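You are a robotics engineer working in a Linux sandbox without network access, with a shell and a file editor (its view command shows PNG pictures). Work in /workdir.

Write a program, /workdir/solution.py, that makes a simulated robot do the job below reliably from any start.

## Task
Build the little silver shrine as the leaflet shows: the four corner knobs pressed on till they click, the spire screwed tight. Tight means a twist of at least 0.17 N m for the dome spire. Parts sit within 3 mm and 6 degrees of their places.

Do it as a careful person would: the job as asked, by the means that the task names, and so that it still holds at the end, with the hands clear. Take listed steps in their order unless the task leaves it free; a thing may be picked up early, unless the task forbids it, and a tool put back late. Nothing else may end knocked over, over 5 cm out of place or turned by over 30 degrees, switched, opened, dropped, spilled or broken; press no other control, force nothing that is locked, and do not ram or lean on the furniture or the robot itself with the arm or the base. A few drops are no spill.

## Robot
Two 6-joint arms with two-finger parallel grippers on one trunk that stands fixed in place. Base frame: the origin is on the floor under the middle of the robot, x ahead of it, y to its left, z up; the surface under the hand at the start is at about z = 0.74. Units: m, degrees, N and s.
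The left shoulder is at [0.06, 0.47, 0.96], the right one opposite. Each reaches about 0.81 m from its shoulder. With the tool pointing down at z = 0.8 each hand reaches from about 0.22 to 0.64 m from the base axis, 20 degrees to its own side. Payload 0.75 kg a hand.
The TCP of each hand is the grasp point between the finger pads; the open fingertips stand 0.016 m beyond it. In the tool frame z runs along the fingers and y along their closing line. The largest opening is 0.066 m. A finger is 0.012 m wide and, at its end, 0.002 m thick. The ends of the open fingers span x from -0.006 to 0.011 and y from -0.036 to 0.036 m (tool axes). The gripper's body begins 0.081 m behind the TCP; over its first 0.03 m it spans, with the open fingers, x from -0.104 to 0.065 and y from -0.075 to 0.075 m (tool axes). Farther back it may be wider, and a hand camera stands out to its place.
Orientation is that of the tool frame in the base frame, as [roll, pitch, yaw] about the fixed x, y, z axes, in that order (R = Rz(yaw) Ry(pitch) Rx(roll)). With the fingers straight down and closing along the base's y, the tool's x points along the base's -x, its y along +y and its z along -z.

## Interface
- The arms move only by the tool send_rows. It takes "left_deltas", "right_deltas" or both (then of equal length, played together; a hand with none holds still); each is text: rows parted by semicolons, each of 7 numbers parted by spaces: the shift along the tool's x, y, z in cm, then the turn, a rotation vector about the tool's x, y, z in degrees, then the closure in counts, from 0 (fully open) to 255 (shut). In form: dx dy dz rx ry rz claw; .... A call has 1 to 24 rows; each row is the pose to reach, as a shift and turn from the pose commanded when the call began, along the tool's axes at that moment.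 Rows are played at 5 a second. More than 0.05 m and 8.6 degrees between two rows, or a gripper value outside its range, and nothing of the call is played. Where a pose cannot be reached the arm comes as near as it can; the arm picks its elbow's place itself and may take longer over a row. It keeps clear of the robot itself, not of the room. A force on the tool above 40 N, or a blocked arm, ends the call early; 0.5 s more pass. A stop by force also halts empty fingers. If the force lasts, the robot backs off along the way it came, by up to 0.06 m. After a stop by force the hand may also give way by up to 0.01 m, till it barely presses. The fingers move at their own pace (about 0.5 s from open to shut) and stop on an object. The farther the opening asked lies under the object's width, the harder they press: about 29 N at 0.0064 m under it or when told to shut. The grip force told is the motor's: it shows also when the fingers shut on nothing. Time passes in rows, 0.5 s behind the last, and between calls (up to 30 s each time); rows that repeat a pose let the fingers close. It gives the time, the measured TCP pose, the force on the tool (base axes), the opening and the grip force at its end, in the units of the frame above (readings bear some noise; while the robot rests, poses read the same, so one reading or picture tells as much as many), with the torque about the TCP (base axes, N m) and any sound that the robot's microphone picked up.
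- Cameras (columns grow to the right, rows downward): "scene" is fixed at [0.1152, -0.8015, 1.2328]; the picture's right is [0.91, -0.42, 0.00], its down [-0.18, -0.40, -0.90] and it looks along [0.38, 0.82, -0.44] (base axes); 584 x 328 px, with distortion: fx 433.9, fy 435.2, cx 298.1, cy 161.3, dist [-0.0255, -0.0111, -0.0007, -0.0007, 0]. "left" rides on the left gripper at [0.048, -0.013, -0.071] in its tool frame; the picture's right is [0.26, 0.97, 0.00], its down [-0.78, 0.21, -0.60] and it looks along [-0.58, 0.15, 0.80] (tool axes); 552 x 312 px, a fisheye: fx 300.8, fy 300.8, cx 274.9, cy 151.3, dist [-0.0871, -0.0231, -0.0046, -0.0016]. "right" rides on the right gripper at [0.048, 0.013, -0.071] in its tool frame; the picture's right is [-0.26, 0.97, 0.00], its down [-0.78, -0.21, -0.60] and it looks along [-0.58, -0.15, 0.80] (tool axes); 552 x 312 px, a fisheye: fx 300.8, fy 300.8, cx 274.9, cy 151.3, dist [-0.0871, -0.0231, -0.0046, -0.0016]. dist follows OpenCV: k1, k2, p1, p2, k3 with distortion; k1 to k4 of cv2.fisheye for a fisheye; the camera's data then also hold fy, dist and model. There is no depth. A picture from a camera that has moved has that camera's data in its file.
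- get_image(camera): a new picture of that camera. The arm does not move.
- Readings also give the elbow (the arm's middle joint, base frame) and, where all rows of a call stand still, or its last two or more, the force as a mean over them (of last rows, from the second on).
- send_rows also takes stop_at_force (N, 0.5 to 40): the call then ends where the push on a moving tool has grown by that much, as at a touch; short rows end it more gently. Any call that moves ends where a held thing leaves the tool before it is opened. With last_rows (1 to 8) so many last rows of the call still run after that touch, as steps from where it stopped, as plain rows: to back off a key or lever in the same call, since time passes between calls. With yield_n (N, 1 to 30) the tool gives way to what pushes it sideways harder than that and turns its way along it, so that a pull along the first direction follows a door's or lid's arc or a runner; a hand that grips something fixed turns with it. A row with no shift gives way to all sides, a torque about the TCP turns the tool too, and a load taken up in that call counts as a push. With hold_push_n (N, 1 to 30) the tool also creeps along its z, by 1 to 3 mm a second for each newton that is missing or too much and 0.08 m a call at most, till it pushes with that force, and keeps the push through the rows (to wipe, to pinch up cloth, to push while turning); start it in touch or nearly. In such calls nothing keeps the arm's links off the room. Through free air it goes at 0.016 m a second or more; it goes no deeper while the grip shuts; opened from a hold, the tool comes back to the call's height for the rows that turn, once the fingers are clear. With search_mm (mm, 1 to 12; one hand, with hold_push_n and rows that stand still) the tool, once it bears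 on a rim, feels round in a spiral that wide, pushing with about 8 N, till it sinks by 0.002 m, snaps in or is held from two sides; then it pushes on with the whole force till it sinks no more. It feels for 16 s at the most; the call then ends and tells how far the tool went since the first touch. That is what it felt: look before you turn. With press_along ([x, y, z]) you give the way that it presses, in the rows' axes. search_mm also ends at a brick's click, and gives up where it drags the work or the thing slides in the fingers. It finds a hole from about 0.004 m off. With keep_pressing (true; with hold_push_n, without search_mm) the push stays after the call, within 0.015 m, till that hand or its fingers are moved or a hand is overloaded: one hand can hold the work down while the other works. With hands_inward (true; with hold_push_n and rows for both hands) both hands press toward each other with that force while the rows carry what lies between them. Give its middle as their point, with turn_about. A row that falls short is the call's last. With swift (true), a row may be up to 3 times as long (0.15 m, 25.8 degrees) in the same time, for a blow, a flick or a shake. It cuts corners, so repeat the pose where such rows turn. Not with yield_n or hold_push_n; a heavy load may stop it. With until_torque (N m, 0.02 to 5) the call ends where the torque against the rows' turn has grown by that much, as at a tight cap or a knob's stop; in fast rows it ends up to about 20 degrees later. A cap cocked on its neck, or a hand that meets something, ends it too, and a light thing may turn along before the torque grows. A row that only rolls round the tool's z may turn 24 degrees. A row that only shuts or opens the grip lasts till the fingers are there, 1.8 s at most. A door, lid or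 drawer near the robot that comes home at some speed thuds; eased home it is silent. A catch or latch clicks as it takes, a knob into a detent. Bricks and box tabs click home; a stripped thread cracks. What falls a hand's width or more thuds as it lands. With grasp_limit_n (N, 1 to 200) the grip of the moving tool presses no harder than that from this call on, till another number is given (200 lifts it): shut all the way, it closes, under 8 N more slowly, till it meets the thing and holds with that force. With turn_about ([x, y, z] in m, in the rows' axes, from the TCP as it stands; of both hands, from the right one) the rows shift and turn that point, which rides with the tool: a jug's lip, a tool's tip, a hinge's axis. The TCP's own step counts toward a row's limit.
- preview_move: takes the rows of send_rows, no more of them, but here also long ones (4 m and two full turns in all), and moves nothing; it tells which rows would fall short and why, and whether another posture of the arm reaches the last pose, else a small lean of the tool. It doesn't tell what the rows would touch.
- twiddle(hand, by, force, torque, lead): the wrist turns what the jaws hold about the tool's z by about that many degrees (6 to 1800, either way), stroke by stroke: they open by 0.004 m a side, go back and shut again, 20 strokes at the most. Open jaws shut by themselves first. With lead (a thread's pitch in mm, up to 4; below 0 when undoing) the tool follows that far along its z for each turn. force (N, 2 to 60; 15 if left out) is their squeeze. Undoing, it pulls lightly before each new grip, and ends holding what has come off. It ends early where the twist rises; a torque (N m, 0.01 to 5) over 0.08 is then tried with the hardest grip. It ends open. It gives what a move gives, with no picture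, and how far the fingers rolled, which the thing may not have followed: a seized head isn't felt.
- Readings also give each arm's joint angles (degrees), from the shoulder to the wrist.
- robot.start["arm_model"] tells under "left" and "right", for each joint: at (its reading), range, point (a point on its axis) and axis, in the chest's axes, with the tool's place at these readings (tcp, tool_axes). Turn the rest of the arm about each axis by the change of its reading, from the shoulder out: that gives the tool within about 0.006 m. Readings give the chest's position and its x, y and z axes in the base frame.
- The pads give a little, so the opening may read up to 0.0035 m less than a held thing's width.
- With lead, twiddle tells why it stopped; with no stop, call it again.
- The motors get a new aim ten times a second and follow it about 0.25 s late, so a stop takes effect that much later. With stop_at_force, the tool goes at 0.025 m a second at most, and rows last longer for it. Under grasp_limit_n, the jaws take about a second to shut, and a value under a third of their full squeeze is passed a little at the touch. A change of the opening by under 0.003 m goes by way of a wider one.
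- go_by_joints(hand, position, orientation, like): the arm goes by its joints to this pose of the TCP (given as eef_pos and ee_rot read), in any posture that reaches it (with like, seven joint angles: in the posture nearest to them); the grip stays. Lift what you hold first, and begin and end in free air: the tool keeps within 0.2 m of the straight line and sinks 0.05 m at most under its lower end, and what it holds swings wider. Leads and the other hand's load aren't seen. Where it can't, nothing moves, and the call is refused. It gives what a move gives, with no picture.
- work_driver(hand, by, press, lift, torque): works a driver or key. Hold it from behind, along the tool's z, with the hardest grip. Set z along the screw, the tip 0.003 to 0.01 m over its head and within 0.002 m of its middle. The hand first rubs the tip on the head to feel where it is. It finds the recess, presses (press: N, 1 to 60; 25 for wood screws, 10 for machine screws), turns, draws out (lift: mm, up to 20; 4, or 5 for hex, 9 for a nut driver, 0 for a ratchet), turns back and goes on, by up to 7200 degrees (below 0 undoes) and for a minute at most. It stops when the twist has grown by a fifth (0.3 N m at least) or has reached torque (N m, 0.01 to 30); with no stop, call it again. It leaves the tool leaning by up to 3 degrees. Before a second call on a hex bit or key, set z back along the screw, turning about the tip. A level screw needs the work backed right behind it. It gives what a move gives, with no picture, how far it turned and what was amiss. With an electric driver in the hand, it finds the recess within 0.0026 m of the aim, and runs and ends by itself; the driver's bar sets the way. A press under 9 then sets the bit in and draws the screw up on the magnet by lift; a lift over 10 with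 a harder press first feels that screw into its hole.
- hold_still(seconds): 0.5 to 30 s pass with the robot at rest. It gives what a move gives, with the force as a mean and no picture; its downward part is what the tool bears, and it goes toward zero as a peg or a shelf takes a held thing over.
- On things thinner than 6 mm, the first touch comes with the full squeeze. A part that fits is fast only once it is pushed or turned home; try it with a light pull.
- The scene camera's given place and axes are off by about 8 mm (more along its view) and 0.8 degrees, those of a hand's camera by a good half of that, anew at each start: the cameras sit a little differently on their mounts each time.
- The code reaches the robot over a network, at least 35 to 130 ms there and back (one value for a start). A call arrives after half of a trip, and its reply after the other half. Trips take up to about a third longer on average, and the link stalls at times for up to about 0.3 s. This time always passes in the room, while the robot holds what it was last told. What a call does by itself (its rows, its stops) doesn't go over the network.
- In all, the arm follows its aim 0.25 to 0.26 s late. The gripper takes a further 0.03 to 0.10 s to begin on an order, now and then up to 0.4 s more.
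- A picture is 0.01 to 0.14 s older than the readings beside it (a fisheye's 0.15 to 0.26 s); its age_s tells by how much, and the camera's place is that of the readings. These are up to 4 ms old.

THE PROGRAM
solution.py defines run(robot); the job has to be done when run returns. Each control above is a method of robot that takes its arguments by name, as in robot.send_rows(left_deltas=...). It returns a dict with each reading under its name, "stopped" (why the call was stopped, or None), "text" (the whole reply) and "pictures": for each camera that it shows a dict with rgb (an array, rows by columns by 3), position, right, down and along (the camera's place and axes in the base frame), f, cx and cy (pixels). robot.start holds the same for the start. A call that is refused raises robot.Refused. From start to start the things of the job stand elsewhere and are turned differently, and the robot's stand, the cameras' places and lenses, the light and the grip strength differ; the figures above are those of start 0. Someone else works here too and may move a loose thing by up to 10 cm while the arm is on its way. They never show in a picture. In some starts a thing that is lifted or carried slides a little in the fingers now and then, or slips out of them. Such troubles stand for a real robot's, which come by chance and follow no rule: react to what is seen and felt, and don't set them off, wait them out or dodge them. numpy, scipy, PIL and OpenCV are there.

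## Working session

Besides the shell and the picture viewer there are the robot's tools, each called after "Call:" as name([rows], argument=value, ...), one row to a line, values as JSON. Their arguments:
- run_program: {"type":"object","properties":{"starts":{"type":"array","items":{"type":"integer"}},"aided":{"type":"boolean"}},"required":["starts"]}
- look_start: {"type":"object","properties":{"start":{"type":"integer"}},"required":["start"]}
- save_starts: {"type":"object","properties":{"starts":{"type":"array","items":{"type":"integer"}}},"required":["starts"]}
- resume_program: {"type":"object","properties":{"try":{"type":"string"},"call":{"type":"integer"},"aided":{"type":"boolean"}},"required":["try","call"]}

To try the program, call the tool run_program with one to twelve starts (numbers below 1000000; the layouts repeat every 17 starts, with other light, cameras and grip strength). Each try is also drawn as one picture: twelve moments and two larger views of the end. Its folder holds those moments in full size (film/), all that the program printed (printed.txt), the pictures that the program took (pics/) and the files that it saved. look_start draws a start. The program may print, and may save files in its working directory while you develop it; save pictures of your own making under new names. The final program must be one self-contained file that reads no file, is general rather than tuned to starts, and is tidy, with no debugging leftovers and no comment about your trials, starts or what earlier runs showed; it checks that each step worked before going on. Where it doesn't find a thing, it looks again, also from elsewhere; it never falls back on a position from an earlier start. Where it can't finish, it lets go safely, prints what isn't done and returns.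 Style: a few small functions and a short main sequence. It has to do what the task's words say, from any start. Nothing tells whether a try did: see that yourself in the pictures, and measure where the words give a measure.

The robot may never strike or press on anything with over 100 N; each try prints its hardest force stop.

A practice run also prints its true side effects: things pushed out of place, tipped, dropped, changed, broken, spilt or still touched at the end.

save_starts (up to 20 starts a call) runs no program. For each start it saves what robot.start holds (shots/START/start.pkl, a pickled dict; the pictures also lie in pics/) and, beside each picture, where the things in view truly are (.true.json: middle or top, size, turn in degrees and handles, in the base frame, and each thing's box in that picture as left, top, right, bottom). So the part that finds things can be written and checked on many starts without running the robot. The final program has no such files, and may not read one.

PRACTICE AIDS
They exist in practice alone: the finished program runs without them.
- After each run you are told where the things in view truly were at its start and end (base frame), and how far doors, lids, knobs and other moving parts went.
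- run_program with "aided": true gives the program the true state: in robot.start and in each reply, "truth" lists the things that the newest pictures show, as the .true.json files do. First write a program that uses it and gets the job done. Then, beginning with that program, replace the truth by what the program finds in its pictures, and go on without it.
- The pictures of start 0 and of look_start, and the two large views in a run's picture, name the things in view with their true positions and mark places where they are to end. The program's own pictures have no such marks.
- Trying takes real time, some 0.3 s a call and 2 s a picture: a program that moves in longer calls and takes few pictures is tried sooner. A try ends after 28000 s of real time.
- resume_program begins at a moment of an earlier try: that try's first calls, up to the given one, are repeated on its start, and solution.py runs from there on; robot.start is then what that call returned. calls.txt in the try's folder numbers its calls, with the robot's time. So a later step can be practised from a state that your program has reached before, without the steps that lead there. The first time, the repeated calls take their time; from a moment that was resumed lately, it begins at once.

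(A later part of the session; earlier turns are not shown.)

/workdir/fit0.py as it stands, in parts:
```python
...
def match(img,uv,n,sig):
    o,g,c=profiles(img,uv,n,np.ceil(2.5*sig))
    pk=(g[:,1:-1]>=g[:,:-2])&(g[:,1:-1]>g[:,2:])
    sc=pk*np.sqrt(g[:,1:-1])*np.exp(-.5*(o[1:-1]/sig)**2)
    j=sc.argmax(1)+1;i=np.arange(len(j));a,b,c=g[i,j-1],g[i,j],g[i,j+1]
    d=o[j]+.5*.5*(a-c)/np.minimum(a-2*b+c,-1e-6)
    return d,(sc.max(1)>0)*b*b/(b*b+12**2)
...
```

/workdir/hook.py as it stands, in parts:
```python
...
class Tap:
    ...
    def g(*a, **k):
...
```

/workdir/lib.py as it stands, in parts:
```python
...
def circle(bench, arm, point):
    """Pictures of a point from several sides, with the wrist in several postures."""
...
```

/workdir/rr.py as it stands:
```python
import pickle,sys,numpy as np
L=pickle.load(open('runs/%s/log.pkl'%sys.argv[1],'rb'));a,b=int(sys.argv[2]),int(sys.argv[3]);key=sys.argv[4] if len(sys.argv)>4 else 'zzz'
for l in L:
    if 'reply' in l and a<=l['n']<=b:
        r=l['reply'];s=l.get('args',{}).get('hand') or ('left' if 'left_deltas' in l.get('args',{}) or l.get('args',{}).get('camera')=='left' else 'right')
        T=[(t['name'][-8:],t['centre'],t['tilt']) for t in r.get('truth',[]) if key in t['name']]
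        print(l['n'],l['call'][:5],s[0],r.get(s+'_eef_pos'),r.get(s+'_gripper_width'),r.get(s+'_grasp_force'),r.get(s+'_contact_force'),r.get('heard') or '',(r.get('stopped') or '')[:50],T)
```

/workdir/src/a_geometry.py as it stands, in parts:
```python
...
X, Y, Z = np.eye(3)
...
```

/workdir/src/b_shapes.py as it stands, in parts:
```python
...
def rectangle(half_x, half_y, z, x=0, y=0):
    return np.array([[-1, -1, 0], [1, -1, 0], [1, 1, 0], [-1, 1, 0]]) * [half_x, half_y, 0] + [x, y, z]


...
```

View /workdir/v/a.png

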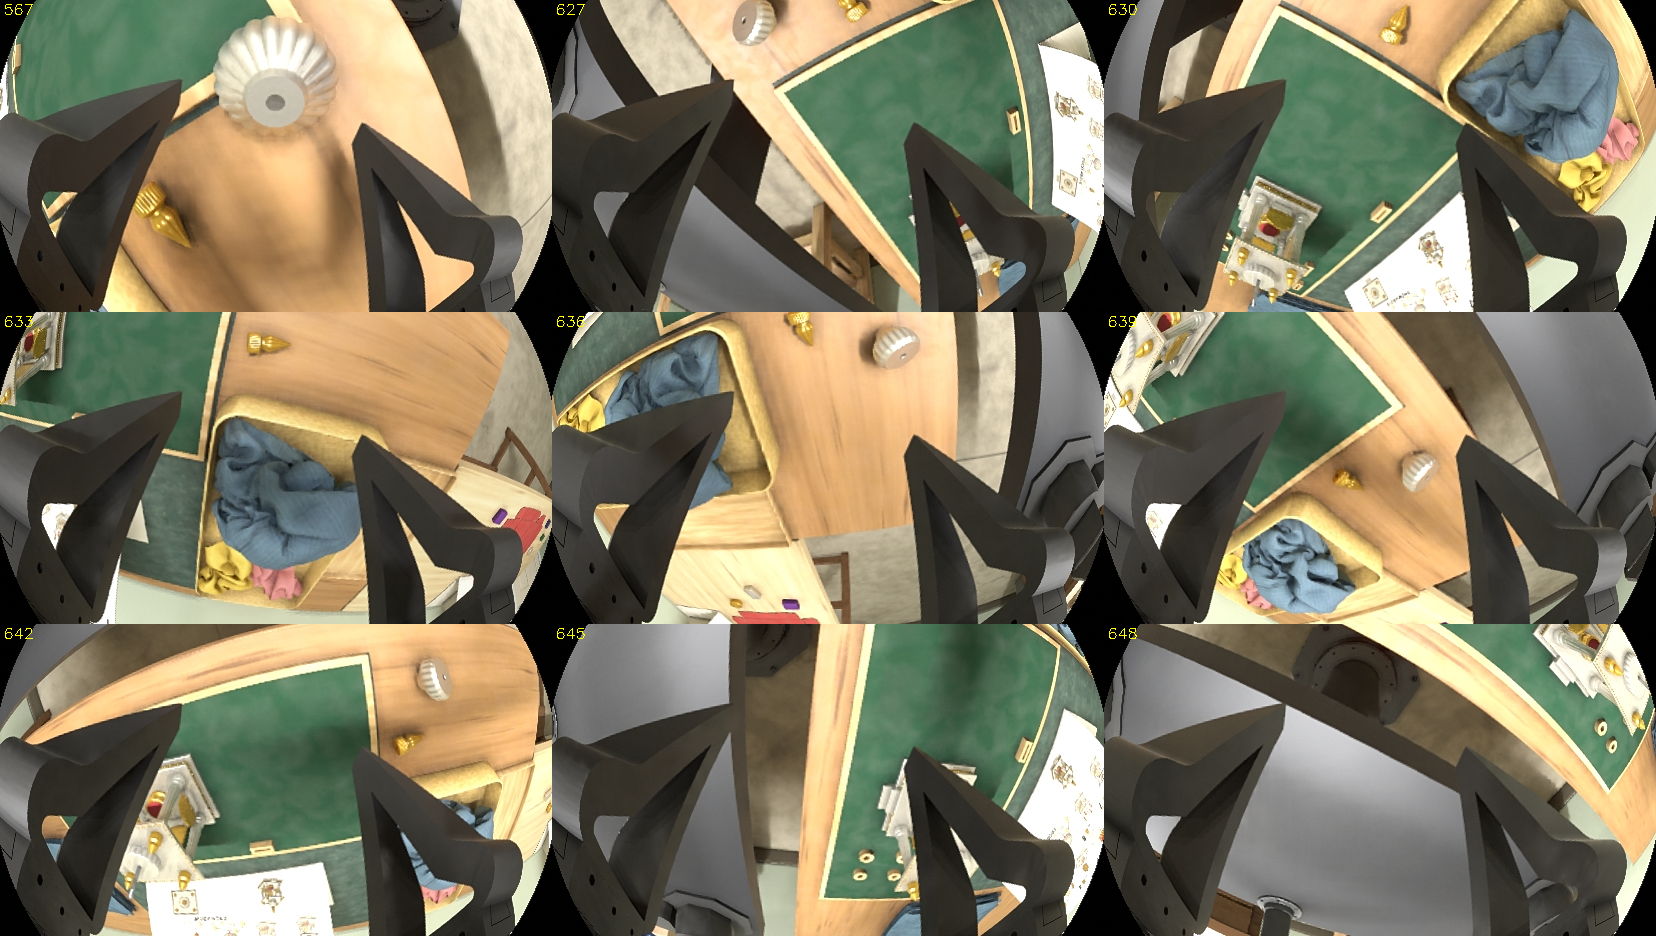

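```bash
cd /workdir; for r in 018 020 021 022 023 024; do for d in runs/${r}_start*; do grep -H 'Trouble' $d/printed.txt | sed 's/runs\///; s/\/printed.txt//; s/; the commanded.*//' | uniq -c | cut -c1-170; done; done
```

```text
      1 018_start22:Trouble: no corner knob was found within reach
      1 018_start44:Trouble: the corner knob is not where it was
      3 020_start19:Trouble: the dome is not where it was
      1 020_start24:Trouble: the left arm was stopped: stopped in row 8 (left hand): the held thing left the tool
      1 020_start29:Trouble: the spire slipped out
      1 020_start33:Trouble: the right arm was stopped: stopped in row 4 (right hand): the held thing left the tool
      2 020_start33:Trouble: no corner knob was found within reach
      1 021_start36:Trouble: the right arm was stopped: stopped in row 8 (right hand): the held thing left the tool
      1 021_start36:Trouble: the spire slipped out
      1 021_start36:Trouble: the right arm was stopped: stopped in row 8 (right hand): the held thing left the tool
      2 021_start40:Trouble: no corner knob was found within reach
      1 021_start46:Trouble: the right arm was stopped: stopped in row 12 (right hand): the held thing left the tool
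      1 021_start46:Trouble: the right arm was stopped: stopped in row 9 (right hand): the held thing left the tool
      1 021_start46:Trouble: the right arm was stopped: stopped in row 15 (right hand): the held thing left the tool
      1 021_start48:Trouble: the roof is not where it was
      1 021_start48:Trouble: the right arm was stopped: stopped in row 9 (right hand): the held thing left the tool
      3 021_start55:Trouble: the spire is not on its stud
      1 022_start51:Trouble: the corner knob is not where it was
      1 022_start53:Trouble: the spire slipped out
      1 022_start56:Trouble: the spire slipped out
      1 022_start58:Trouble: the right arm was stopped: stopped in row 4 (right hand): the force on the tool passed its limit at 47 N (the readings are from after the sto
      1 022_start58:Trouble: the roof is not where it was
      4 022_start58:Trouble: the fingers missed the corner knob
      1 022_start65:Trouble: the right arm was stopped: out of reach
      1 022_start66:Trouble: the right arm was stopped: stopped in row 4 (right hand): the held thing left the tool
      1 022_start69:Trouble: the left arm was stopped: stopped in row 1 (left hand): the force on the tool passed its limit at 40 N (the readings are from after the stop)
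      1 023_start64:Trouble: the roof slipped out
      1 023_start64:Trouble: the left arm was stopped: stopped in row 8 (left hand): the held thing left the tool
      1 023_start64:Trouble: the spire would not get tight
      1 023_start67:Trouble: the spire would not get tight
      1 023_start70:Trouble: the right arm was stopped: stopped in row 10 (right hand): the held thing left the tool
      4 023_start73:Trouble: no corner knob was found within reach
      1 023_start74:Trouble: the corner knob is not where it was
      1 023_start74:Trouble: the spire would not get tight
      1 023_start82:Trouble: the spire was not fitted
      1 023_start86:Trouble: the roof is not where it was
      1 023_start86:Trouble: the spire would not get tight
      1 024_start87:Trouble: the left arm was stopped: stopped in row 8 (left hand): the held thing left the tool
      5 024_start87:Trouble: no dome was found within reach
```

```bash
cd /workdir; export OMP_NUM_THREADS=1; cat w5.py; for s in 64 67 74 86 73 82 88 92 99; do echo == $s; grep -E 'tighten|regrip|== screw' runs/024_start$s/dev.txt | cut -c1-200 | tail -30; done
```

```text
# per grip: true spire angle vs roof, readings
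import sys,pickle,glob,numpy as np
for run in sorted(sum([glob.glob(f'runs/{a}*/log.pkl') for a in sys.argv[1].split(',')],[])):
    L=pickle.load(open(run,'rb'));on=False;last=None;tot=0;r0=None;seg=[];segs=[]
    for l in L:
        if l['call']=='tag':
            if l.get('label')=='screw':on=True
            continue
        if not on or l['call']=='get_image':continue
        r=l['reply'];g=lambda k:[t for t in r.get('truth',[]) if t['name'].split()[-1]==k];S,R=g('spire'),g('roof')
        if not S:continue
        y=S[0]['yaw'];q=r['right_joint angles'][-1];w=r['right_gripper_width']*1000
        if R and r0 is None:r0=R[0]['yaw']
        ro=(r0-R[0]['yaw']+180)%360-180 if R else 0
        if last is not None:
            d=-(y-last[0]);dq=(q-last[1]) if w<30 and last[2]<30 else 0
            tot+=(d-dq+180)%360-180+dq
        last=(y,q,w)
        if 20<w<26:seg.append((l['n'],tot-ro,ro,q,w,r['right_wrist_torque'][2],r['right_eef_pos'][2]*1000-900,r['right_grasp_force'],r['right_contact_force'][2]))
        elif seg:segs.append(np.array(seg));seg=[]
    print(run.split('/')[1])
    k=0
    for s in segs:
        if len(s)>6 and s[-1,1]>1400:
            k+=1
            if k<=int(sys.argv[2]):
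                print('  n%d F%.0f'%(s[0,0],s[0,7]),' '.join('%d|%.0f|%.1f|%.0f|%.0f'%(a[1]-1400,a[3]-s[0,3],a[4],a[5]*100,a[6]) for a in s[:-1:int(sys.argv[3])]))
            else:print('  ->%d(%d)'%(s[-1,1],s[-1,2]),end='')
    print()
== 64
[725] == screw t=1073
[890]   tighten F25 0.25 -26.3 o 23.8 [ 416.95 -160.61  957.84] 10 14 8 12 13 13 14 9 18 17 18 20 19 18 20 22 21 23 22 19 19 21 24 26 26 22 23 27 24
== 67
[1347] == regrip corner knob
[1370] == regrip corner knob
[1395] == regrip corner knob
[1419] == screw t=2098
[1469]   tighten F22 0.15 -48.4 o 23.6 [ 399.46 -171.38  960.52] 12 18 16 12 17 15 19 17 17 20 17 23 17 23 23
[1473] == regrip corner knob
[1494] == regrip corner knob
[1518] == regrip corner knob
[1542] == screw t=2266
[1586]   tighten F22 0.15 -49.0 o 23.6 [ 399.08 -170.57  959.69] 14 17 16 18 18 14 24 22 19 16 24
[1590] == regrip corner knob
[1611] == regrip corner knob
[1635] == regrip corner knob
[1655] == regrip corner knob
[1677] == regrip corner knob
[1695] == screw t=2479
[1741]   tighten F22 0.15 -51.5 o 23.6 [ 399.29 -169.69  956.51] 13 12 12 14 17 19 22 21 20
[1745] == regrip corner knob
[1769] == regrip corner knob
[1788] == regrip corner knob
[1807] == screw t=2632
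[1853]   tighten F22 0.15 -48.1 o 23.4 [ 399.11 -170.09  959.22] 17 16 15 19 23 22 23 20
[1857] == regrip corner knob
[1877] == regrip corner knob
[1898] == regrip corner knob
[1918] == screw t=2788
[1966]   tighten F22 0.32 -45.6 o 23.8 [ 398.68 -170.36  958.86] 11 16 10 16 19 20 20 20 27 19 25 27 24
[1970] == regrip corner knob
[1992] == regrip corner knob
[2012] == regrip corner knob
== 74
[734] == screw t=1070
[870]   tighten F21 0.24 -44.0 o 23.5 [ 467.98 -189.2   957.56] 15 11 15 13 14 12 22 17 23 13 24 17 21 18 26 23 25 23 25 27 22
[874] == regrip corner knob
[893] == regrip corner knob
[911] == regrip corner knob
[932] == regrip corner knob
[950] == regrip corner knob
[971] == regrip corner knob
[991] == regrip corner knob
== 86
[763] == screw t=1186
[940]   tighten F27 0.23 -39.5 o 23.7 [ 402.78 -234.14  953.53] 8 16 15 12 19 18 15 19 14 19 14 23 22 19 19 22 22 22 17 17 23 20 19 22 24 24 24 21 26 24 23 21 24 21 20
== 73
[677] == regrip corner knob
[701] == regrip corner knob
[723] == regrip corner knob
[830] == screw t=1314
[977]   tighten F33 0.25 -30.9 o 23.3 [ 394.54 -177.13  956.79] 12 9 14 12 14 14 17 16 17 20 20 21 24 17 23 21 29 26 23 22 28
== 82
[897] == screw t=1582
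[1094]   tighten F33 0.29 -62.8 o 23.3 [ 489.28 -179.12  958.43] 9 17 13 15 15 16 15 15 18 20 12 19 15 18 17 21 24 24 22 27 29 25 25
== 88
[770] == screw t=1180
[931]   tighten F27 0.29 -30.4 o 23.1 [ 447.29 -149.56  957.98] 13 16 12 14 18 16 16 16 17 18 17 21 22 19 21 20 23 23 21 27 25 21 27 30
== 92
[685] == regrip corner knob
[709] == regrip corner knob
[727] == regrip corner knob
[834] == screw t=1297
[968]   tighten F31 0.27 -24.3 o 23.6 [ 371.51 -232.48  957.17] 14 15 14 20 17 18 16 19 17 18 18 21 16 23 22 22 24 23 26 22 25 24 21 19 23 17 24 27
== 99
[896] == screw t=1565
[1047]   tighten F28 0.25 -38.0 o 23.6 [ 489.84 -178.06  956.97] 17 14 14 15 18 16 17 20 23 17 19 25 25 22 22 23 23 27 26
```

```bash
cd /workdir; export OMP_NUM_THREADS=1; python3 w5.py 024 0 1; python3 w5.py 024_start67 12 3 | cut -c1-400;  grep -E '==|!!|tighten' runs/024_start67/dev.txt | sed -n 18,60p | cut -c1-170
```

```text
024_start64
  ->1470(3)
024_start67
  ->1452(3)  ->1454(3)  ->1456(3)  ->1459(3)  ->1460(3)  ->1462(3)  ->1463(3)  ->1463(3)  ->1464(4)  ->1465(4)
024_start73
  ->1469(1)
024_start74
  ->1456(3)
024_start82
  ->1456(2)
024_start86
  ->1472(2)
024_start87

024_start88
  ->1456(2)
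024_start92
  ->1456(2)
024_start99
  ->1455(2)
024_start67
  n863 F22 50|0|23.3|0|60 50|3|23.3|14|59 50|7|23.3|17|59 51|10|23.6|22|59 52|14|23.7|17|59
  n984 F22 53|0|23.6|-6|60 52|3|23.6|11|60 54|7|23.6|18|60
  n1097 F22 54|0|23.5|4|62 54|3|23.5|13|62 54|6|23.5|14|62 55|9|23.5|24|62 55|11|23.5|22|62
  n1211 F22 56|0|23.4|2|61 56|3|23.4|14|61 56|6|23.4|18|61 57|9|23.4|21|60 58|12|23.4|16|60 58|14|23.6|29|60 59|18|23.9|20|60
  n1334 F22 58|0|23.5|-5|61 59|3|23.5|17|61 59|7|23.5|18|61 60|10|23.5|20|61
  n1453 F22 59|0|23.6|-2|62 60|3|23.6|18|62 60|6|23.6|17|62 60|9|23.6|17|62 61|12|23.6|17|61 61|15|23.6|23|61
  n1574 F22 61|0|23.5|1|61 61|3|23.5|17|61 62|6|23.5|18|61 62|8|23.7|22|61 62|11|23.6|24|61
  n1731 F22 62|0|23.9|0|58 63|3|23.4|12|58 63|6|23.4|17|58 63|8|23.6|21|57
  n1844 F22 63|0|23.6|5|60 63|3|23.6|16|60 63|5|23.4|23|60 64|9|23.4|20|60
  n1952 F22 64|0|23.4|-1|60 64|5|23.4|16|60 64|9|23.4|19|60 64|12|23.8|20|60 65|15|23.8|25|60

[684] == spire left down from [291. 109. 740.] to [332.  16. 752.] cost 2.6 skew 0 lean 0/0 t=1021 cpu 10
[714] == spire right onto roof from [330.  16. 752.] to [ 399. -173.  938.] cost 2.3 skew 0 lean 0/0 t=1075 cpu 2
[718] == spire right onto roof from [330.  15. 752.] to [ 399. -173.  938.] cost 2.2 skew 0 lean 0/0 t=1087 cpu 1
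[751] == screw t=1130
[875]   tighten F22 0.00 -59.3 o 23.7 [ 400.54 -171.89  957.95] 16 14 17 11 17 22 17 22 18 16 17
[879] == regrip corner knob
[901] == regrip corner knob
[926] == regrip corner knob
[945] == screw t=1444
[992]   tighten F22 0.00 -58.8 o 23.6 [ 399.27 -171.38  958.94] 16 11 24 19 18 21 21
[996] == regrip corner knob
[1021] == regrip corner knob
[1044] == regrip corner knob
[1066] == screw t=1610
[1111]   tighten F22 0.06 -55.6 o 23.6 [ 399.18 -170.78  960.51] 12 13 12 12 14 20 17 24 22 22 22 19 20
[1115] == regrip corner knob
[1135] == regrip corner knob
[1155] == regrip corner knob
[1177] == screw t=1766
[1229]   tighten F22 0.15 -49.6 o 23.9 [ 399.09 -171.17  959.51] 16 14 15 17 18 19 15 21 20 16 16 21 19 29 18 25 20
[1233] == regrip corner knob
[1257] == regrip corner knob
[1279] == regrip corner knob
[1301] == screw t=1938
[1343]   tighten F21 0.15 -54.4 o 23.5 [ 399.47 -171.07  959.68] 16 17 12 11 18 18 19 20
[1347] == regrip corner knob
[1370] == regrip corner knob
[1395] == regrip corner knob
[1419] == screw t=2098
[1469]   tighten F22 0.15 -48.4 o 23.6 [ 399.46 -171.38  960.52] 12 18 16 12 17 15 19 17 17 20 17 23 17 23 23
[1473] == regrip corner knob
[1494] == regrip corner knob
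[1518] == regrip corner knob
[1542] == screw t=2266
[1586]   tighten F22 0.15 -49.0 o 23.6 [ 399.08 -170.57  959.69] 14 17 16 18 18 14 24 22 19 16 24
[1590] == regrip corner knob
[1611] == regrip corner knob
[1635] == regrip corner knob
[1655] == regrip corner knob
[1677] == regrip corner knob
[1695] == screw t=2479
[1741]   tighten F22 0.15 -51.5 o 23.6 [ 399.29 -169.69  956.51] 13 12 12 14 17 19 22 21 20
[1745] == regrip corner knob
```

```bash
cd /workdir; export OMP_NUM_THREADS=1; cat > w6.py <<'EOF'
# twist reading against true spire angle, one panel a run
import sys,pickle,glob,numpy as np,cv2
panels=[]
for run in sorted(sum([glob.glob(f'runs/{a}*/log.pkl') for a in sys.argv[1].split(',')],[])):
    try:L=pickle.load(open(run,'rb'))
    except Exception: continue
    on=False;last=None;tot=0;r0=None;P=[]
    for l in L:
        if l['call']=='tag':
            if l.get('label')=='screw':on=True
            continue
        if not on or l['call']=='get_image':continue
        r=l['reply'];g=lambda k:[t for t in r.get('truth',[]) if t['name'].split()[-1]==k];S,R=g('spire'),g('roof')
        if not S:continue
        y=S[0]['yaw'];q=r['right_joint angles'][-1];w=r['right_gripper_width']*1000
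        if R and r0 is None:r0=R[0]['yaw']
        ro=(r0-R[0]['yaw']+180)%360-180 if R else 0
        if last is not None:
            d=-(y-last[0]);dq=(q-last[1]) if w<30 and last[2]<30 else 0
            tot+=(d-dq+180)%360-180+dq
        last=(y,q,w)
        if 20<w<26:P.append((tot-ro,r['right_wrist_torque'][2],r['right_grasp_force'],'pop' in (r.get('heard') or ''),'until_torque' in l['args']))
    if not P:continue
    P=np.array(P,float);im=np.full((240,400,3),255,np.uint8)
    X=lambda a:int((a-1410)*5);Y=lambda t:int(220-t*600)
    for a in range(1410,1490,10):cv2.line(im,(X(a),0),(X(a),240),(220,220,220));cv2.putText(im,str(a-1400),(X(a),236),0,.35,(0,0,0))
    for t in (0,.1,.2,.3):cv2.line(im,(0,Y(t)),(400,Y(t)),(200,200,200))
    for a,t,f,p,u in P:cv2.circle(im,(X(a+np.random.rand()*.6),Y(t)),4 if p or u else 2,(0,0,255) if p else (0,160,0) if u else (200,0,0),-1)
    cv2.putText(im,run.split('/')[1]+' F%.0f'%np.median(P[:,2]),(5,14),0,.5,(0,0,0));cv2.rectangle(im,(0,0),(399,239),0);panels.append(im)
while len(panels)%4:panels.append(np.zeros_like(panels[0]))
cv2.imwrite('v/a.png',np.vstack([np.hstack(panels[i:i+4]) for i in range(0,len(panels),4)]))
EOF
python3 w6.py 023,024; ls -la runs/02[234]*/log.pkl | wc -l
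```

```text
30
```

View /workdir/v/a.png

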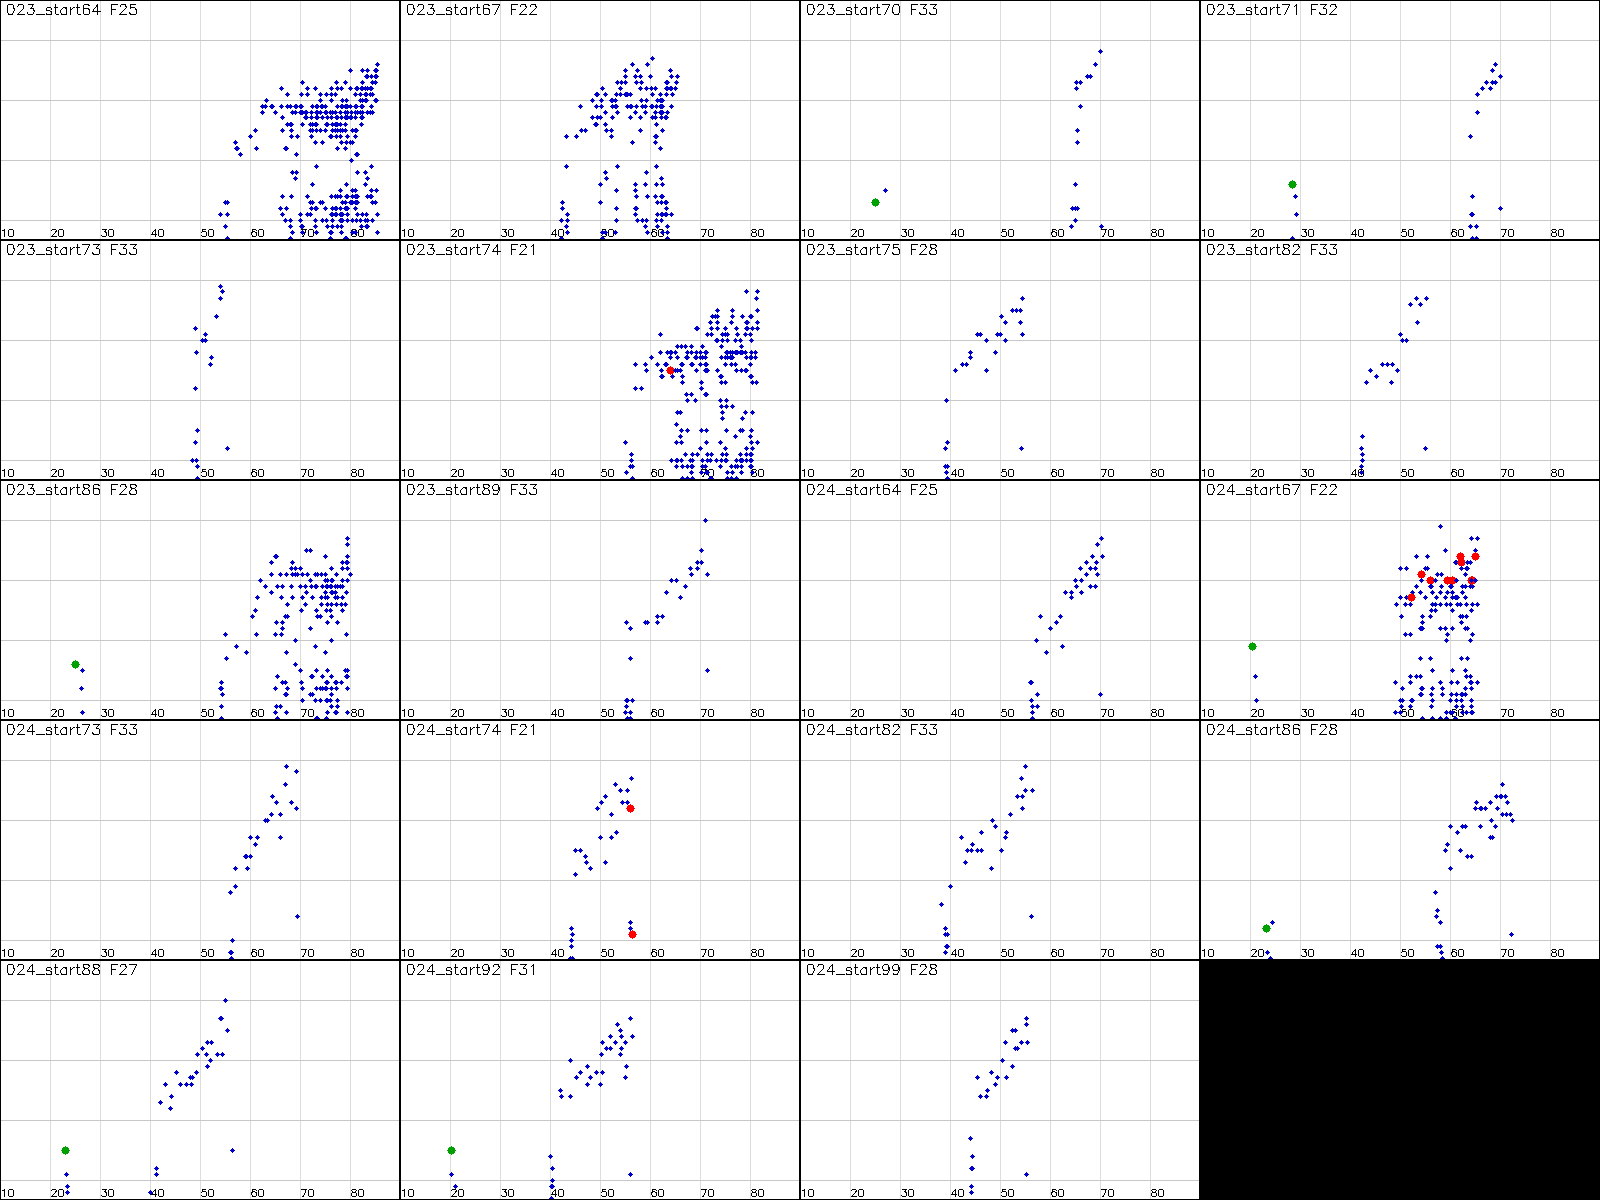

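```bash
cd /workdir; export OMP_NUM_THREADS=1; cat > w7.py <<'EOF'
import sys,pickle,glob,numpy as np
for run in sorted(sum([glob.glob(f'runs/{a}*/log.pkl') for a in sys.argv[1].split(',')],[])):
    L=pickle.load(open(run,'rb'));on=False;last=None;tot=0;r0=None;P=[]
    for l in L:
        if l['call']=='tag':
            if l.get('label')=='screw':on=True
            continue
        if not on or l['call']=='get_image':continue
        r=l['reply'];g=lambda k:[t for t in r.get('truth',[]) if t['name'].split()[-1]==k];S,R,D=g('spire'),g('roof'),g('dome')
        if not S:continue
        y=S[0]['yaw'];q=r['right_joint angles'][-1];w=r['right_gripper_width']*1000
        if last is not None:
            d=-(y-last[0]);dq=(q-last[1]) if w<30 and last[2]<30 else 0
            tot+=(d-dq+180)%360-180+dq
        last=(y,q,w)
        P.append((l['n'],tot,y,q,w,r['right_wrist_torque'][2],'until_torque' in l['args'],bool(r.get('stopped')),D[0]['yaw'] if D else 0,R[0]['yaw'] if R else 0))
    if not P:continue
    k=[i for i,p in enumerate(P) if p[6]]
    print(run.split('/')[1],'first shut %d'%P[k[0]-1][1],'strokes',' '.join('%d%s'%(P[i][1],'*'*P[i][7]) for i in k))
    print('    ',' '.join('%d|%.0f|%.1f|%.0f'%(p[1]-1400,p[3],p[4],p[5]*100) for p in P[k[-1]:k[-1]+60] if p[4]<26)[:330])
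EOF
python3 w7.py 024
```

```text
024_start64 first shut 0 strokes 176 350 522 698 876 1053 1229 1404 1456*
     56|-37|24.2|-15 55|-37|24.2|-2 55|-37|24.2|3 56|-88|23.6|0 57|-79|23.7|-1 57|-70|23.9|1 56|-61|23.3|3 56|-60|23.4|-1 56|-60|23.4|-3 57|-58|23.4|10 58|-56|23.5|14 59|-55|23.5|8 60|-52|23.5|12 61|-51|23.5|13 61|-50|23.5|13 62|-50|23.5|14 62|-49|23.5|9 64|-46|23.5|18 65|-45|23.4|17 65|-44|23.4|18 66|-43|23.4|20 66|-42|23.4|19 67|-4
024_start67 first shut 0 strokes 172 349 527 706 886 1066 1245 1421 1449*
     49|-62|24.1|-9 50|-62|24.1|2 50|-62|24.1|0 50|-88|24.1|-2 50|-79|23.7|3 50|-70|23.5|-2 51|-61|23.7|2 51|-73|23.3|0 51|-73|23.3|-1 51|-71|23.3|16 52|-70|23.3|14 52|-69|23.3|17 53|-68|23.3|11 53|-65|23.3|17 53|-64|23.3|22 54|-64|23.3|17 54|-62|23.6|22 54|-62|23.6|18 54|-60|23.6|16 55|-59|23.7|17 55|-59|23.7|3 54|108|14.8|-2 54|108
024_start73 first shut 0 strokes 176 351 525 699 875 1050 1227 1405 1455*
     55|-37|23.7|-10 55|-38|23.7|-2 55|-38|23.7|-2 56|-88|23.0|-5 56|-79|23.3|0 56|-70|23.9|-2 56|-61|23.5|8 56|-54|23.4|-4 56|-54|23.4|-3 57|-52|23.4|12 57|-51|23.4|9 59|-48|23.3|14 59|-48|23.3|12 59|-47|23.3|14 60|-46|23.3|14 60|-45|23.3|17 61|-44|23.3|16 61|-43|23.3|17 63|-41|23.3|20 63|-40|23.3|20 64|-40|23.3|21 64|-39|23.3|24 66
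024_start74 first shut 0 strokes 175 350 526 699 874 1051 1227 1403 1444*
     44|-46|24.5|-14 44|-46|24.5|-6 44|-46|24.5|-1 44|-88|24.0|-3 44|-79|24.0|2 44|-70|23.7|-4 44|-61|23.6|0 44|-67|23.5|-3 44|-67|23.5|1 45|-66|23.5|15 46|-65|23.5|11 48|-62|23.5|15 49|-61|23.5|13 49|-60|23.5|14 50|-59|23.5|12 51|-58|23.5|22 52|-57|23.5|17 52|-56|23.5|23 53|-55|23.5|13 53|-54|23.5|24 54|-53|23.5|17 55|-53|23.5|21 56
024_start82 first shut 0 strokes 173 350 527 703 879 1055 1230 1405 1440*
     40|-53|23.3|-14 39|-53|23.3|2 39|-53|23.3|-1 39|-88|23.2|1 39|-79|23.3|-2 39|-70|24.1|1 39|-61|23.8|6 39|-88|23.2|-1 39|-88|23.2|-9 40|-86|23.2|9 42|-83|23.2|17 43|-82|23.2|13 44|-82|23.2|15 44|-80|23.2|15 45|-79|23.2|16 46|-78|23.2|15 47|-77|23.2|15 47|-77|23.2|18 49|-75|23.2|20 49|-74|23.2|12 50|-73|23.2|19 51|-73|23.2|15 52|-
024_start86 first shut 0 strokes 177 356 535 714 894 1071 1248 1424 1457*
     57|-55|23.9|-9 57|-55|23.9|-2 57|-55|23.9|-1 57|-88|23.9|-5 57|-79|23.4|4 57|-70|23.3|-1 57|-61|23.9|5 57|-77|23.5|-3 57|-77|23.5|3 57|-75|23.5|8 59|-72|23.5|16 59|-72|23.5|15 60|-70|23.5|12 60|-69|23.5|19 61|-69|23.5|18 62|-67|23.5|15 62|-67|23.5|19 63|-65|23.5|14 63|-65|23.5|19 64|-64|23.5|14 65|-62|23.5|23 65|-61|23.4|22 66|-
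024_start88 first shut 0 strokes 175 355 535 715 895 1071 1248 1423 1440*
     40|-71|23.9|-12 40|-71|23.9|-2 40|-71|23.9|-2 40|-88|23.0|-6 41|-79|23.8|1 41|-70|24.1|-5 41|-61|23.9|1 41|-55|23.1|1 41|-55|23.1|2 42|-53|23.1|13 43|-52|23.1|16 44|-51|23.1|12 44|-50|23.1|14 45|-49|23.1|18 46|-48|23.1|16 47|-47|23.1|16 48|-46|23.1|16 48|-45|23.1|17 49|-44|23.1|18 49|-43|23.1|17 50|-42|23.2|21 51|-41|23.2|22 52|
024_start92 first shut 0 strokes 175 352 530 709 889 1069 1245 1421 1440*
     40|-68|23.9|-14 40|-68|23.9|-1 40|-68|23.9|-3 40|-88|22.9|-1 40|-80|23.3|4 40|-70|23.9|0 40|-61|23.7|2 40|-53|23.2|-5 40|-53|23.2|-1 42|-51|23.2|14 42|-50|23.2|15 44|-49|23.2|14 44|-48|23.2|20 45|-47|23.2|17 46|-46|23.2|18 47|-45|23.2|16 47|-44|23.2|19 48|-43|23.2|17 49|-42|23.2|18 50|-41|23.0|18 50|-40|23.0|21 51|-39|23.0|16 51
024_start99 first shut 0 strokes 177 354 530 706 882 1056 1231 1406 1444*
     44|-52|23.3|-10 43|-52|23.3|-4 44|-52|23.3|-4 44|-88|23.1|-2 44|-79|24.0|7 44|-70|24.2|-1 44|-61|23.5|4 44|-57|23.5|2 44|-57|23.5|2 45|-56|23.5|17 46|-55|23.5|14 47|-54|23.5|14 47|-53|23.5|15 48|-52|23.5|18 49|-51|23.5|16 50|-50|23.5|17 51|-49|23.5|20 52|-48|23.5|23 52|-47|23.5|17 53|-46|23.5|19 53|-45|23.5|25 54|-44|23.5|25 55|
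```

```bash
cd /workdir; export OMP_NUM_THREADS=1; cat > s2.py <<'EOF'
import sys,pickle,glob,re,numpy as np
F=[]
for d in sorted(glob.glob('runs/01[2-9]*')+glob.glob('runs/02*')):
    try:T=open(d+'/dev.txt').read().split('\n')
    except Exception: continue
    ev=[];mv=''
    for l in T:
        if '] ==' in l and 'from' in l:mv=l
        if '!!' in l and ('left the tool' in l or 'slipped' in l):ev.append((int(re.match(r'\[(\d+)',l).group(1)),mv,l))
    if not ev:continue
    try:L=pickle.load(open(d+'/log.pkl','rb'))
    except Exception: print(d,'nolog');continue
    R={l['n']:l for l in L if 'reply' in l}
    for n,mv,l in ev:
        kind=re.search(r'== (.*?) (left|right)',mv);key=kind.group(1).split()[-1];s=kind.group(2)
        print(d[5:],n,mv.split('==')[1].split('t=')[0][:110],'|',l.split('in ')[1][:14])
        for k in (n-2,n-1,n,n+2):
            r=R[k]['reply'];p=r.get(s+'_eef_pos')
            if not p:continue
            t=min([t for t in r.get('truth',[]) if t['name'].split()[-1]==key],key=lambda t:np.linalg.norm(np.array(t['centre'])-p),default=None)
            print('      ',k,p,r[s+'_gripper_width'],t and (t['centre'],t['tilt']),end=';')
        print()
EOF
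python3 s2.py | cut -c1-330
```

```text
020_start24 436  roof left down from [392. 140. 752.] to [350. -54. 752.] cost 2.1 skew 0 lean 8/8  | carry_out Trou
       434 [0.3974, 0.1432, 0.7977] 0.0513 ([0.397, 0.147, 0.805], 6);       436 [0.3879, 0.014, 0.856] 0.0 ([0.399, 0.148, 0.784], 6);       438 [0.3893, 0.0154, 0.8609] 0.012 ([0.399, 0.148, 0.784], 6);
020_start29 817  spire right onto roof from [330. 124. 752.] to [ 443. -137.  938.] cost 10.2 skew 0 lean 24/24  | lift Trouble('
       815 [0.3208, 0.1267, 0.7697] 0.024 ([0.333, 0.122, 0.777], 0);       816 [0.3208, 0.1268, 0.7699] 0.024 ([0.333, 0.122, 0.777], 0);       817 [0.323, 0.1283, 0.7911] 0.019 ([0.335, 0.124, 0.785], 1);       819 [0.3114, 0.1156, 0.8357] 0.0313 ([0.335, 0.123, 0.777], 0);
020_start33 620  corner knob right onto roof from [ 292. -405.  740.] to [ 339. -166.  881.] cost 9.4 skew 0 lean 0/0  | lean Trouble('
       618 [0.3043, -0.3972, 0.7687] 0.0317 ([0.295, -0.401, 0.753], 0);       619 [0.3054, -0.3977, 0.7696] 0.0118 ([0.294, -0.399, 0.753], 0);       620 [0.3063, -0.3974, 0.7699] 0.0002 ([0.408, -0.228, 0.895], 0);       622 [0.3064, -0.397, 0.7701] 0.012 ([0.408, -0.228, 0.895], 0);
021_start36 729  spire right down from [372. -11. 766.] to [333.   8. 752.] cost 20.1 skew 0 lean 43/55  | carry_out Trou
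       728 [0.3425, -0.0004, 0.8745] 0.0219 ([0.357, 0.01, 0.886], 27);       729 [0.3143, 0.0054, 0.8174] 0.0 ([0.434, -0.001, 0.762], 98);       731 [0.3147, 0.0055, 0.8197] 0.0122 ([0.434, -0.001, 0.762], 98);
021_start36 853  spire right down from [375.  -9. 766.] to [335.  10. 752.] cost 20.1 skew 0 lean 43/55  | lift Trouble('
       851 [0.3551, -0.0218, 0.7777] 0.0202 ([0.357, -0.026, 0.764], 91);       852 [0.3554, -0.0217, 0.7782] 0.0197 ([0.357, -0.025, 0.764], 89);       853 [0.3563, -0.0192, 0.8065] 0.0184 ([0.358, -0.022, 0.791], 93);       855 [0.3312, -0.0447, 0.8339] 0.0309 ([0.358, -0.024, 0.762], 98);
021_start36 954  spire right down from [376.  -9. 766.] to [333.   8. 752.] cost 20.1 skew 0 lean 43/55  | carry_out Trou
       953 [0.3431, 0.0026, 0.872] 0.0225 ([0.356, 0.012, 0.883], 26);       954 [0.3155, 0.0057, 0.8233] 0.0 ([0.427, 0.021, 0.762], 100);       956 [0.3157, 0.006, 0.8244] 0.0121 ([0.427, 0.021, 0.762], 100);
021_start46 478  roof right onto plinth from [348.  19. 752.] to [ 440. -135.  875.] cost 0.5 skew 0 lean 8/8  | set_
       476 [0.3505, 0.0262, 0.7939] 0.0498 ([0.351, 0.017, 0.805], 0);       478 [0.3562, 0.0183, 0.939] 0.0 ([0.351, 0.015, 0.787], 0);       480 [0.3565, 0.0182, 0.9398] 0.012 ([0.351, 0.015, 0.787], 0);
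021_start46 853  spire right onto roof from [328. 126. 752.] to [ 443. -136.  938.] cost 10.9 skew 0 lean 24/24  | set_
       851 [0.3219, 0.1277, 0.7923] 0.0238 ([0.334, 0.124, 0.798], 1);       853 [0.3234, 0.1283, 0.89] 0.0001 ([0.333, 0.122, 0.777], 0);       855 [0.3234, 0.1283, 0.8871] 0.0119 ([0.333, 0.122, 0.777], 0);
021_start46 943  spire right onto roof from [328. 126. 752.] to [ 443. -136.  938.] cost 11.0 skew 0 lean 24/24  | set_
       941 [0.3241, 0.1293, 0.7949] 0.0239 ([0.335, 0.124, 0.799], 1);       943 [0.3202, 0.1127, 0.9636] 0.0 ([0.258, 0.134, 0.75], 99);       945 [0.3204, 0.1129, 0.9621] 0.0121 ([0.258, 0.134, 0.75], 98);
021_start48 852  spire right down from [336.  21. 765.] to [ 336. -491.  766.] cost 1117.3 skew 0 lean 54/45  | carry_out Trou
       850 [0.3342, 0.0086, 0.7951] 0.0234 ([0.335, -0.005, 0.789], 99);       852 [0.3425, -0.0136, 0.9789] 0.0002 ([0.29, -0.005, 0.765], 0);       854 [0.3422, -0.0132, 0.9791] 0.012 ([0.29, -0.005, 0.765], 0);
022_start53 735  spire right onto roof from [334.   8. 752.] to [ 447. -151.  938.] cost 2.2 skew 0 lean 0/0  | lift Trouble('
       733 [0.3345, 0.0134, 0.7744] 0.0241 ([0.333, 0.009, 0.777], 0);       734 [0.3345, 0.0134, 0.7745] 0.0241 ([0.333, 0.009, 0.777], 0);       735 [0.3351, 0.0139, 0.8003] 0.0193 ([0.335, 0.01, 0.786], 4);       737 [0.3348, 0.0139, 0.8496] 0.0315 ([0.334, 0.011, 0.777], 0);
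022_start56 732  spire right onto roof from [278. -84. 752.] to [ 392. -173.  938.] cost 3.3 skew 0 lean 8/8  | lift Trouble('
       730 [0.284, -0.088, 0.7738] 0.0236 ([0.279, -0.084, 0.777], 1);       731 [0.2837, -0.0885, 0.7739] 0.0236 ([0.278, -0.085, 0.777], 0);       732 [0.2839, -0.087, 0.8] 0.0183 ([0.279, -0.084, 0.782], 9);       734 [0.2785, -0.0871, 0.8461] 0.0303 ([0.278, -0.08, 0.777], 0);Traceback (most recent call last):
  File "/workdir/s2.py", line 15, in <module>
    kind=re.search(r'== (.*?) (left|right)',mv);key=kind.group(1).split()[-1];s=kind.group(2)
                                                    ^^^^^^^^^^
AttributeError: 'NoneType' object has no attribute 'group'
```

```bash
cd /workdir; export OMP_NUM_THREADS=1; sed -i "s/if '\] ==' in l and 'from' in l:mv=l/if '] ==' in l and 'from' in l and 'cost' in l:mv=l/" s2.py; sed -i "s/    for n,mv,l in ev:/    for n,mv,l in [e for e in ev if e[1]]:/" s2.py; python3 s2.py | tail -n +25 | cut -c1-330; python3 rr.py 024_start87 566 581 'fluted' | cut -c1-200; grep -n -B12 'left the tool' runs/022_start66/dev.txt | head -20 | cut -c1-200
```

```text
023_start64 419  roof right onto plinth from [303.  11. 752.] to [ 415. -160.  876.] cost 0.1 skew 0 lean 0/0  | lift Trouble('
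       417 [0.3079, 0.0062, 0.7772] 0.0512 ([0.303, 0.007, 0.787], 0);       418 [0.308, 0.0063, 0.7774] 0.0512 ([0.303, 0.007, 0.787], 0);       419 [0.3084, 0.0061, 0.8036] 0.0051 ([0.302, 0.005, 0.787], 0);       421 [0.309, 0.0069, 0.8504] 0.0175 ([0.302, 0.005, 0.787], 0);
023_start64 692  dome left down from [344. 194. 746.] to [313. -11. 752.] cost 4.8 skew 0 lean 0/16  | carry_out Trou
       690 [0.3488, 0.1877, 0.7895] 0.0548 ([0.35, 0.195, 0.789], 17);       692 [0.3486, 0.0534, 0.8394] 0.0 ([0.352, 0.181, 0.768], 27);       694 [0.3493, 0.0541, 0.8418] 0.0123 ([0.352, 0.181, 0.768], 27);
023_start70 737  spire right onto roof from [373. -12. 752.] to [ 446. -150.  938.] cost 3.0 skew 0 lean 8/8  | set_
       735 [0.3723, -0.0069, 0.7994] 0.0233 ([0.372, -0.01, 0.803], 0);       737 [0.3728, -0.0062, 0.9111] 0.0 ([0.371, -0.009, 0.777], 0);       739 [0.3731, -0.0067, 0.9095] 0.0119 ([0.371, -0.009, 0.777], 0);
024_start87 583  dome left down from [328. 172. 750.] to [348.  -3. 752.] cost 5.8 skew 0 lean 0/26  | slide Trouble(
       581 [0.335, 0.1841, 0.7685] 0.0545 ([0.334, 0.184, 0.767], 22);       582 [0.3353, 0.1839, 0.7688] 0.0545 ([0.335, 0.184, 0.767], 22);       583 [0.3353, 0.1831, 0.7942] 0.0 ([0.343, 0.253, 0.761], 133);       585 [0.3353, 0.1832, 0.7943] 0.012 ([0.343, 0.253, 0.761], 133);
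566 go_by l [0.3331, 0.2031, 0.8082] 0.0661 0.1 [-2.3, 2.5, -1.0]   [('ted dome', [0.328, 0.182, 0.767], 25)]
567 get_i l None None None None   [('ted dome', [0.328, 0.182, 0.767], 25)]
568 send_ l [0.3337, 0.1841, 0.778] 0.0661 0.2 [-0.9, -0.7, -0.4]   [('ted dome', [0.328, 0.182, 0.767], 25)]
569 send_ l [0.3388, 0.1816, 0.7803] 0.0661 0.1 [-2.4, 2.0, -1.0]   [('ted dome', [0.335, 0.181, 0.768], 26)]
570 send_ l [0.3386, 0.1817, 0.7803] 0.0661 0.1 [2.0, -2.3, -1.8]   [('ted dome', [0.335, 0.181, 0.768], 26)]
571 send_ l [0.3362, 0.1836, 0.779] 0.0661 0.1 [1.0, -2.5, -1.8]   [('ted dome', [0.335, 0.181, 0.768], 26)]
572 send_ l [0.3396, 0.1818, 0.7812] 0.0661 0.2 [-2.5, 0.3, -1.4]   [('ted dome', [0.335, 0.181, 0.768], 27)]
573 send_ l [0.3388, 0.1815, 0.781] 0.0661 0.1 [2.9, -2.1, -1.3]   [('ted dome', [0.336, 0.181, 0.768], 27)]
574 send_ l [0.3375, 0.1824, 0.7781] 0.0661 0.0 [-3.6, 2.8, 2.4]   [('ted dome', [0.336, 0.181, 0.768], 27)]
575 send_ l [0.3371, 0.1816, 0.7767] 0.0661 0.1 [0.2, 0.1, 3.2]   [('ted dome', [0.336, 0.181, 0.768], 27)]
576 send_ l [0.3358, 0.1832, 0.7722] 0.0661 0.1 [-2.4, 1.3, 2.3]   [('ted dome', [0.336, 0.181, 0.768], 27)]
577 send_ l [0.3359, 0.1833, 0.7721] 0.0661 0.0 [-2.9, 1.8, 2.0]   [('ted dome', [0.336, 0.181, 0.768], 27)]
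578 send_ l [0.3353, 0.1836, 0.7703] 0.0661 0.1 [-3.7, 3.6, 3.5]   [('ted dome', [0.336, 0.181, 0.768], 27)]
579 send_ l [0.3347, 0.1848, 0.768] 0.0661 0.0 [-4.9, 3.3, 2.8]   [('ted dome', [0.336, 0.181, 0.768], 27)]
580 send_ l [0.3349, 0.184, 0.7684] 0.0661 0.1 [-2.6, 1.0, 0.0]   [('ted dome', [0.336, 0.181, 0.768], 27)]
581 send_ l [0.335, 0.1841, 0.7685] 0.0545 28.6 [-3.7, 1.1, 1.2]   [('ted dome', [0.334, 0.184, 0.767], 22)]
20-[80]    lotus seat [0.308, 0.039, 0.762] tilt 0 yaw 0 
21-[80]    side railing [0.576, -0.438, 0.775] tilt 0 yaw 90 
22-[80]    side railing [0.586, -0.087, 0.775] tilt 0 yaw 90 
23-[80]    spire [0.409, 0.142, 0.765] tilt 0 yaw 0 
24-[80]    corner knob [0.307, -0.279, 0.766] tilt 0 yaw 0 
25-[80]    corner knob [0.418, -0.57, 0.754] tilt 0 yaw 0 
26-[80]    corner knob [0.526, -0.414, 0.766] tilt 0 yaw 0 
27-[80]    corner knob [0.336, -0.353, 0.766] tilt 0 yaw 0 
28-[80] == drag [ 529.46 -195.11  751.75   -0.05   -0.12   13.28]
29-[85]     see_base plinth 0.77 0.36 [-1.41  0.45  0.79 -0.05 -0.02 -0.04]
30-[96]   straddled [0.82 0.24 0.79]
31-[97]   shut 7.3 [ 0.81  0.39  0.88 -0.22  0.34 -0.35] [ 0.9  0.3 -0.2]
32:[98]       # send_rows stopped in row 4 (right hand): the held thing left the tool; the commanded pose is now the measured one []
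33:[98] !! in slide Trouble('the right arm was stopped: stopped in row 4 (right hand): the held thing left the tool; the commanded pose is now the measured one')
```

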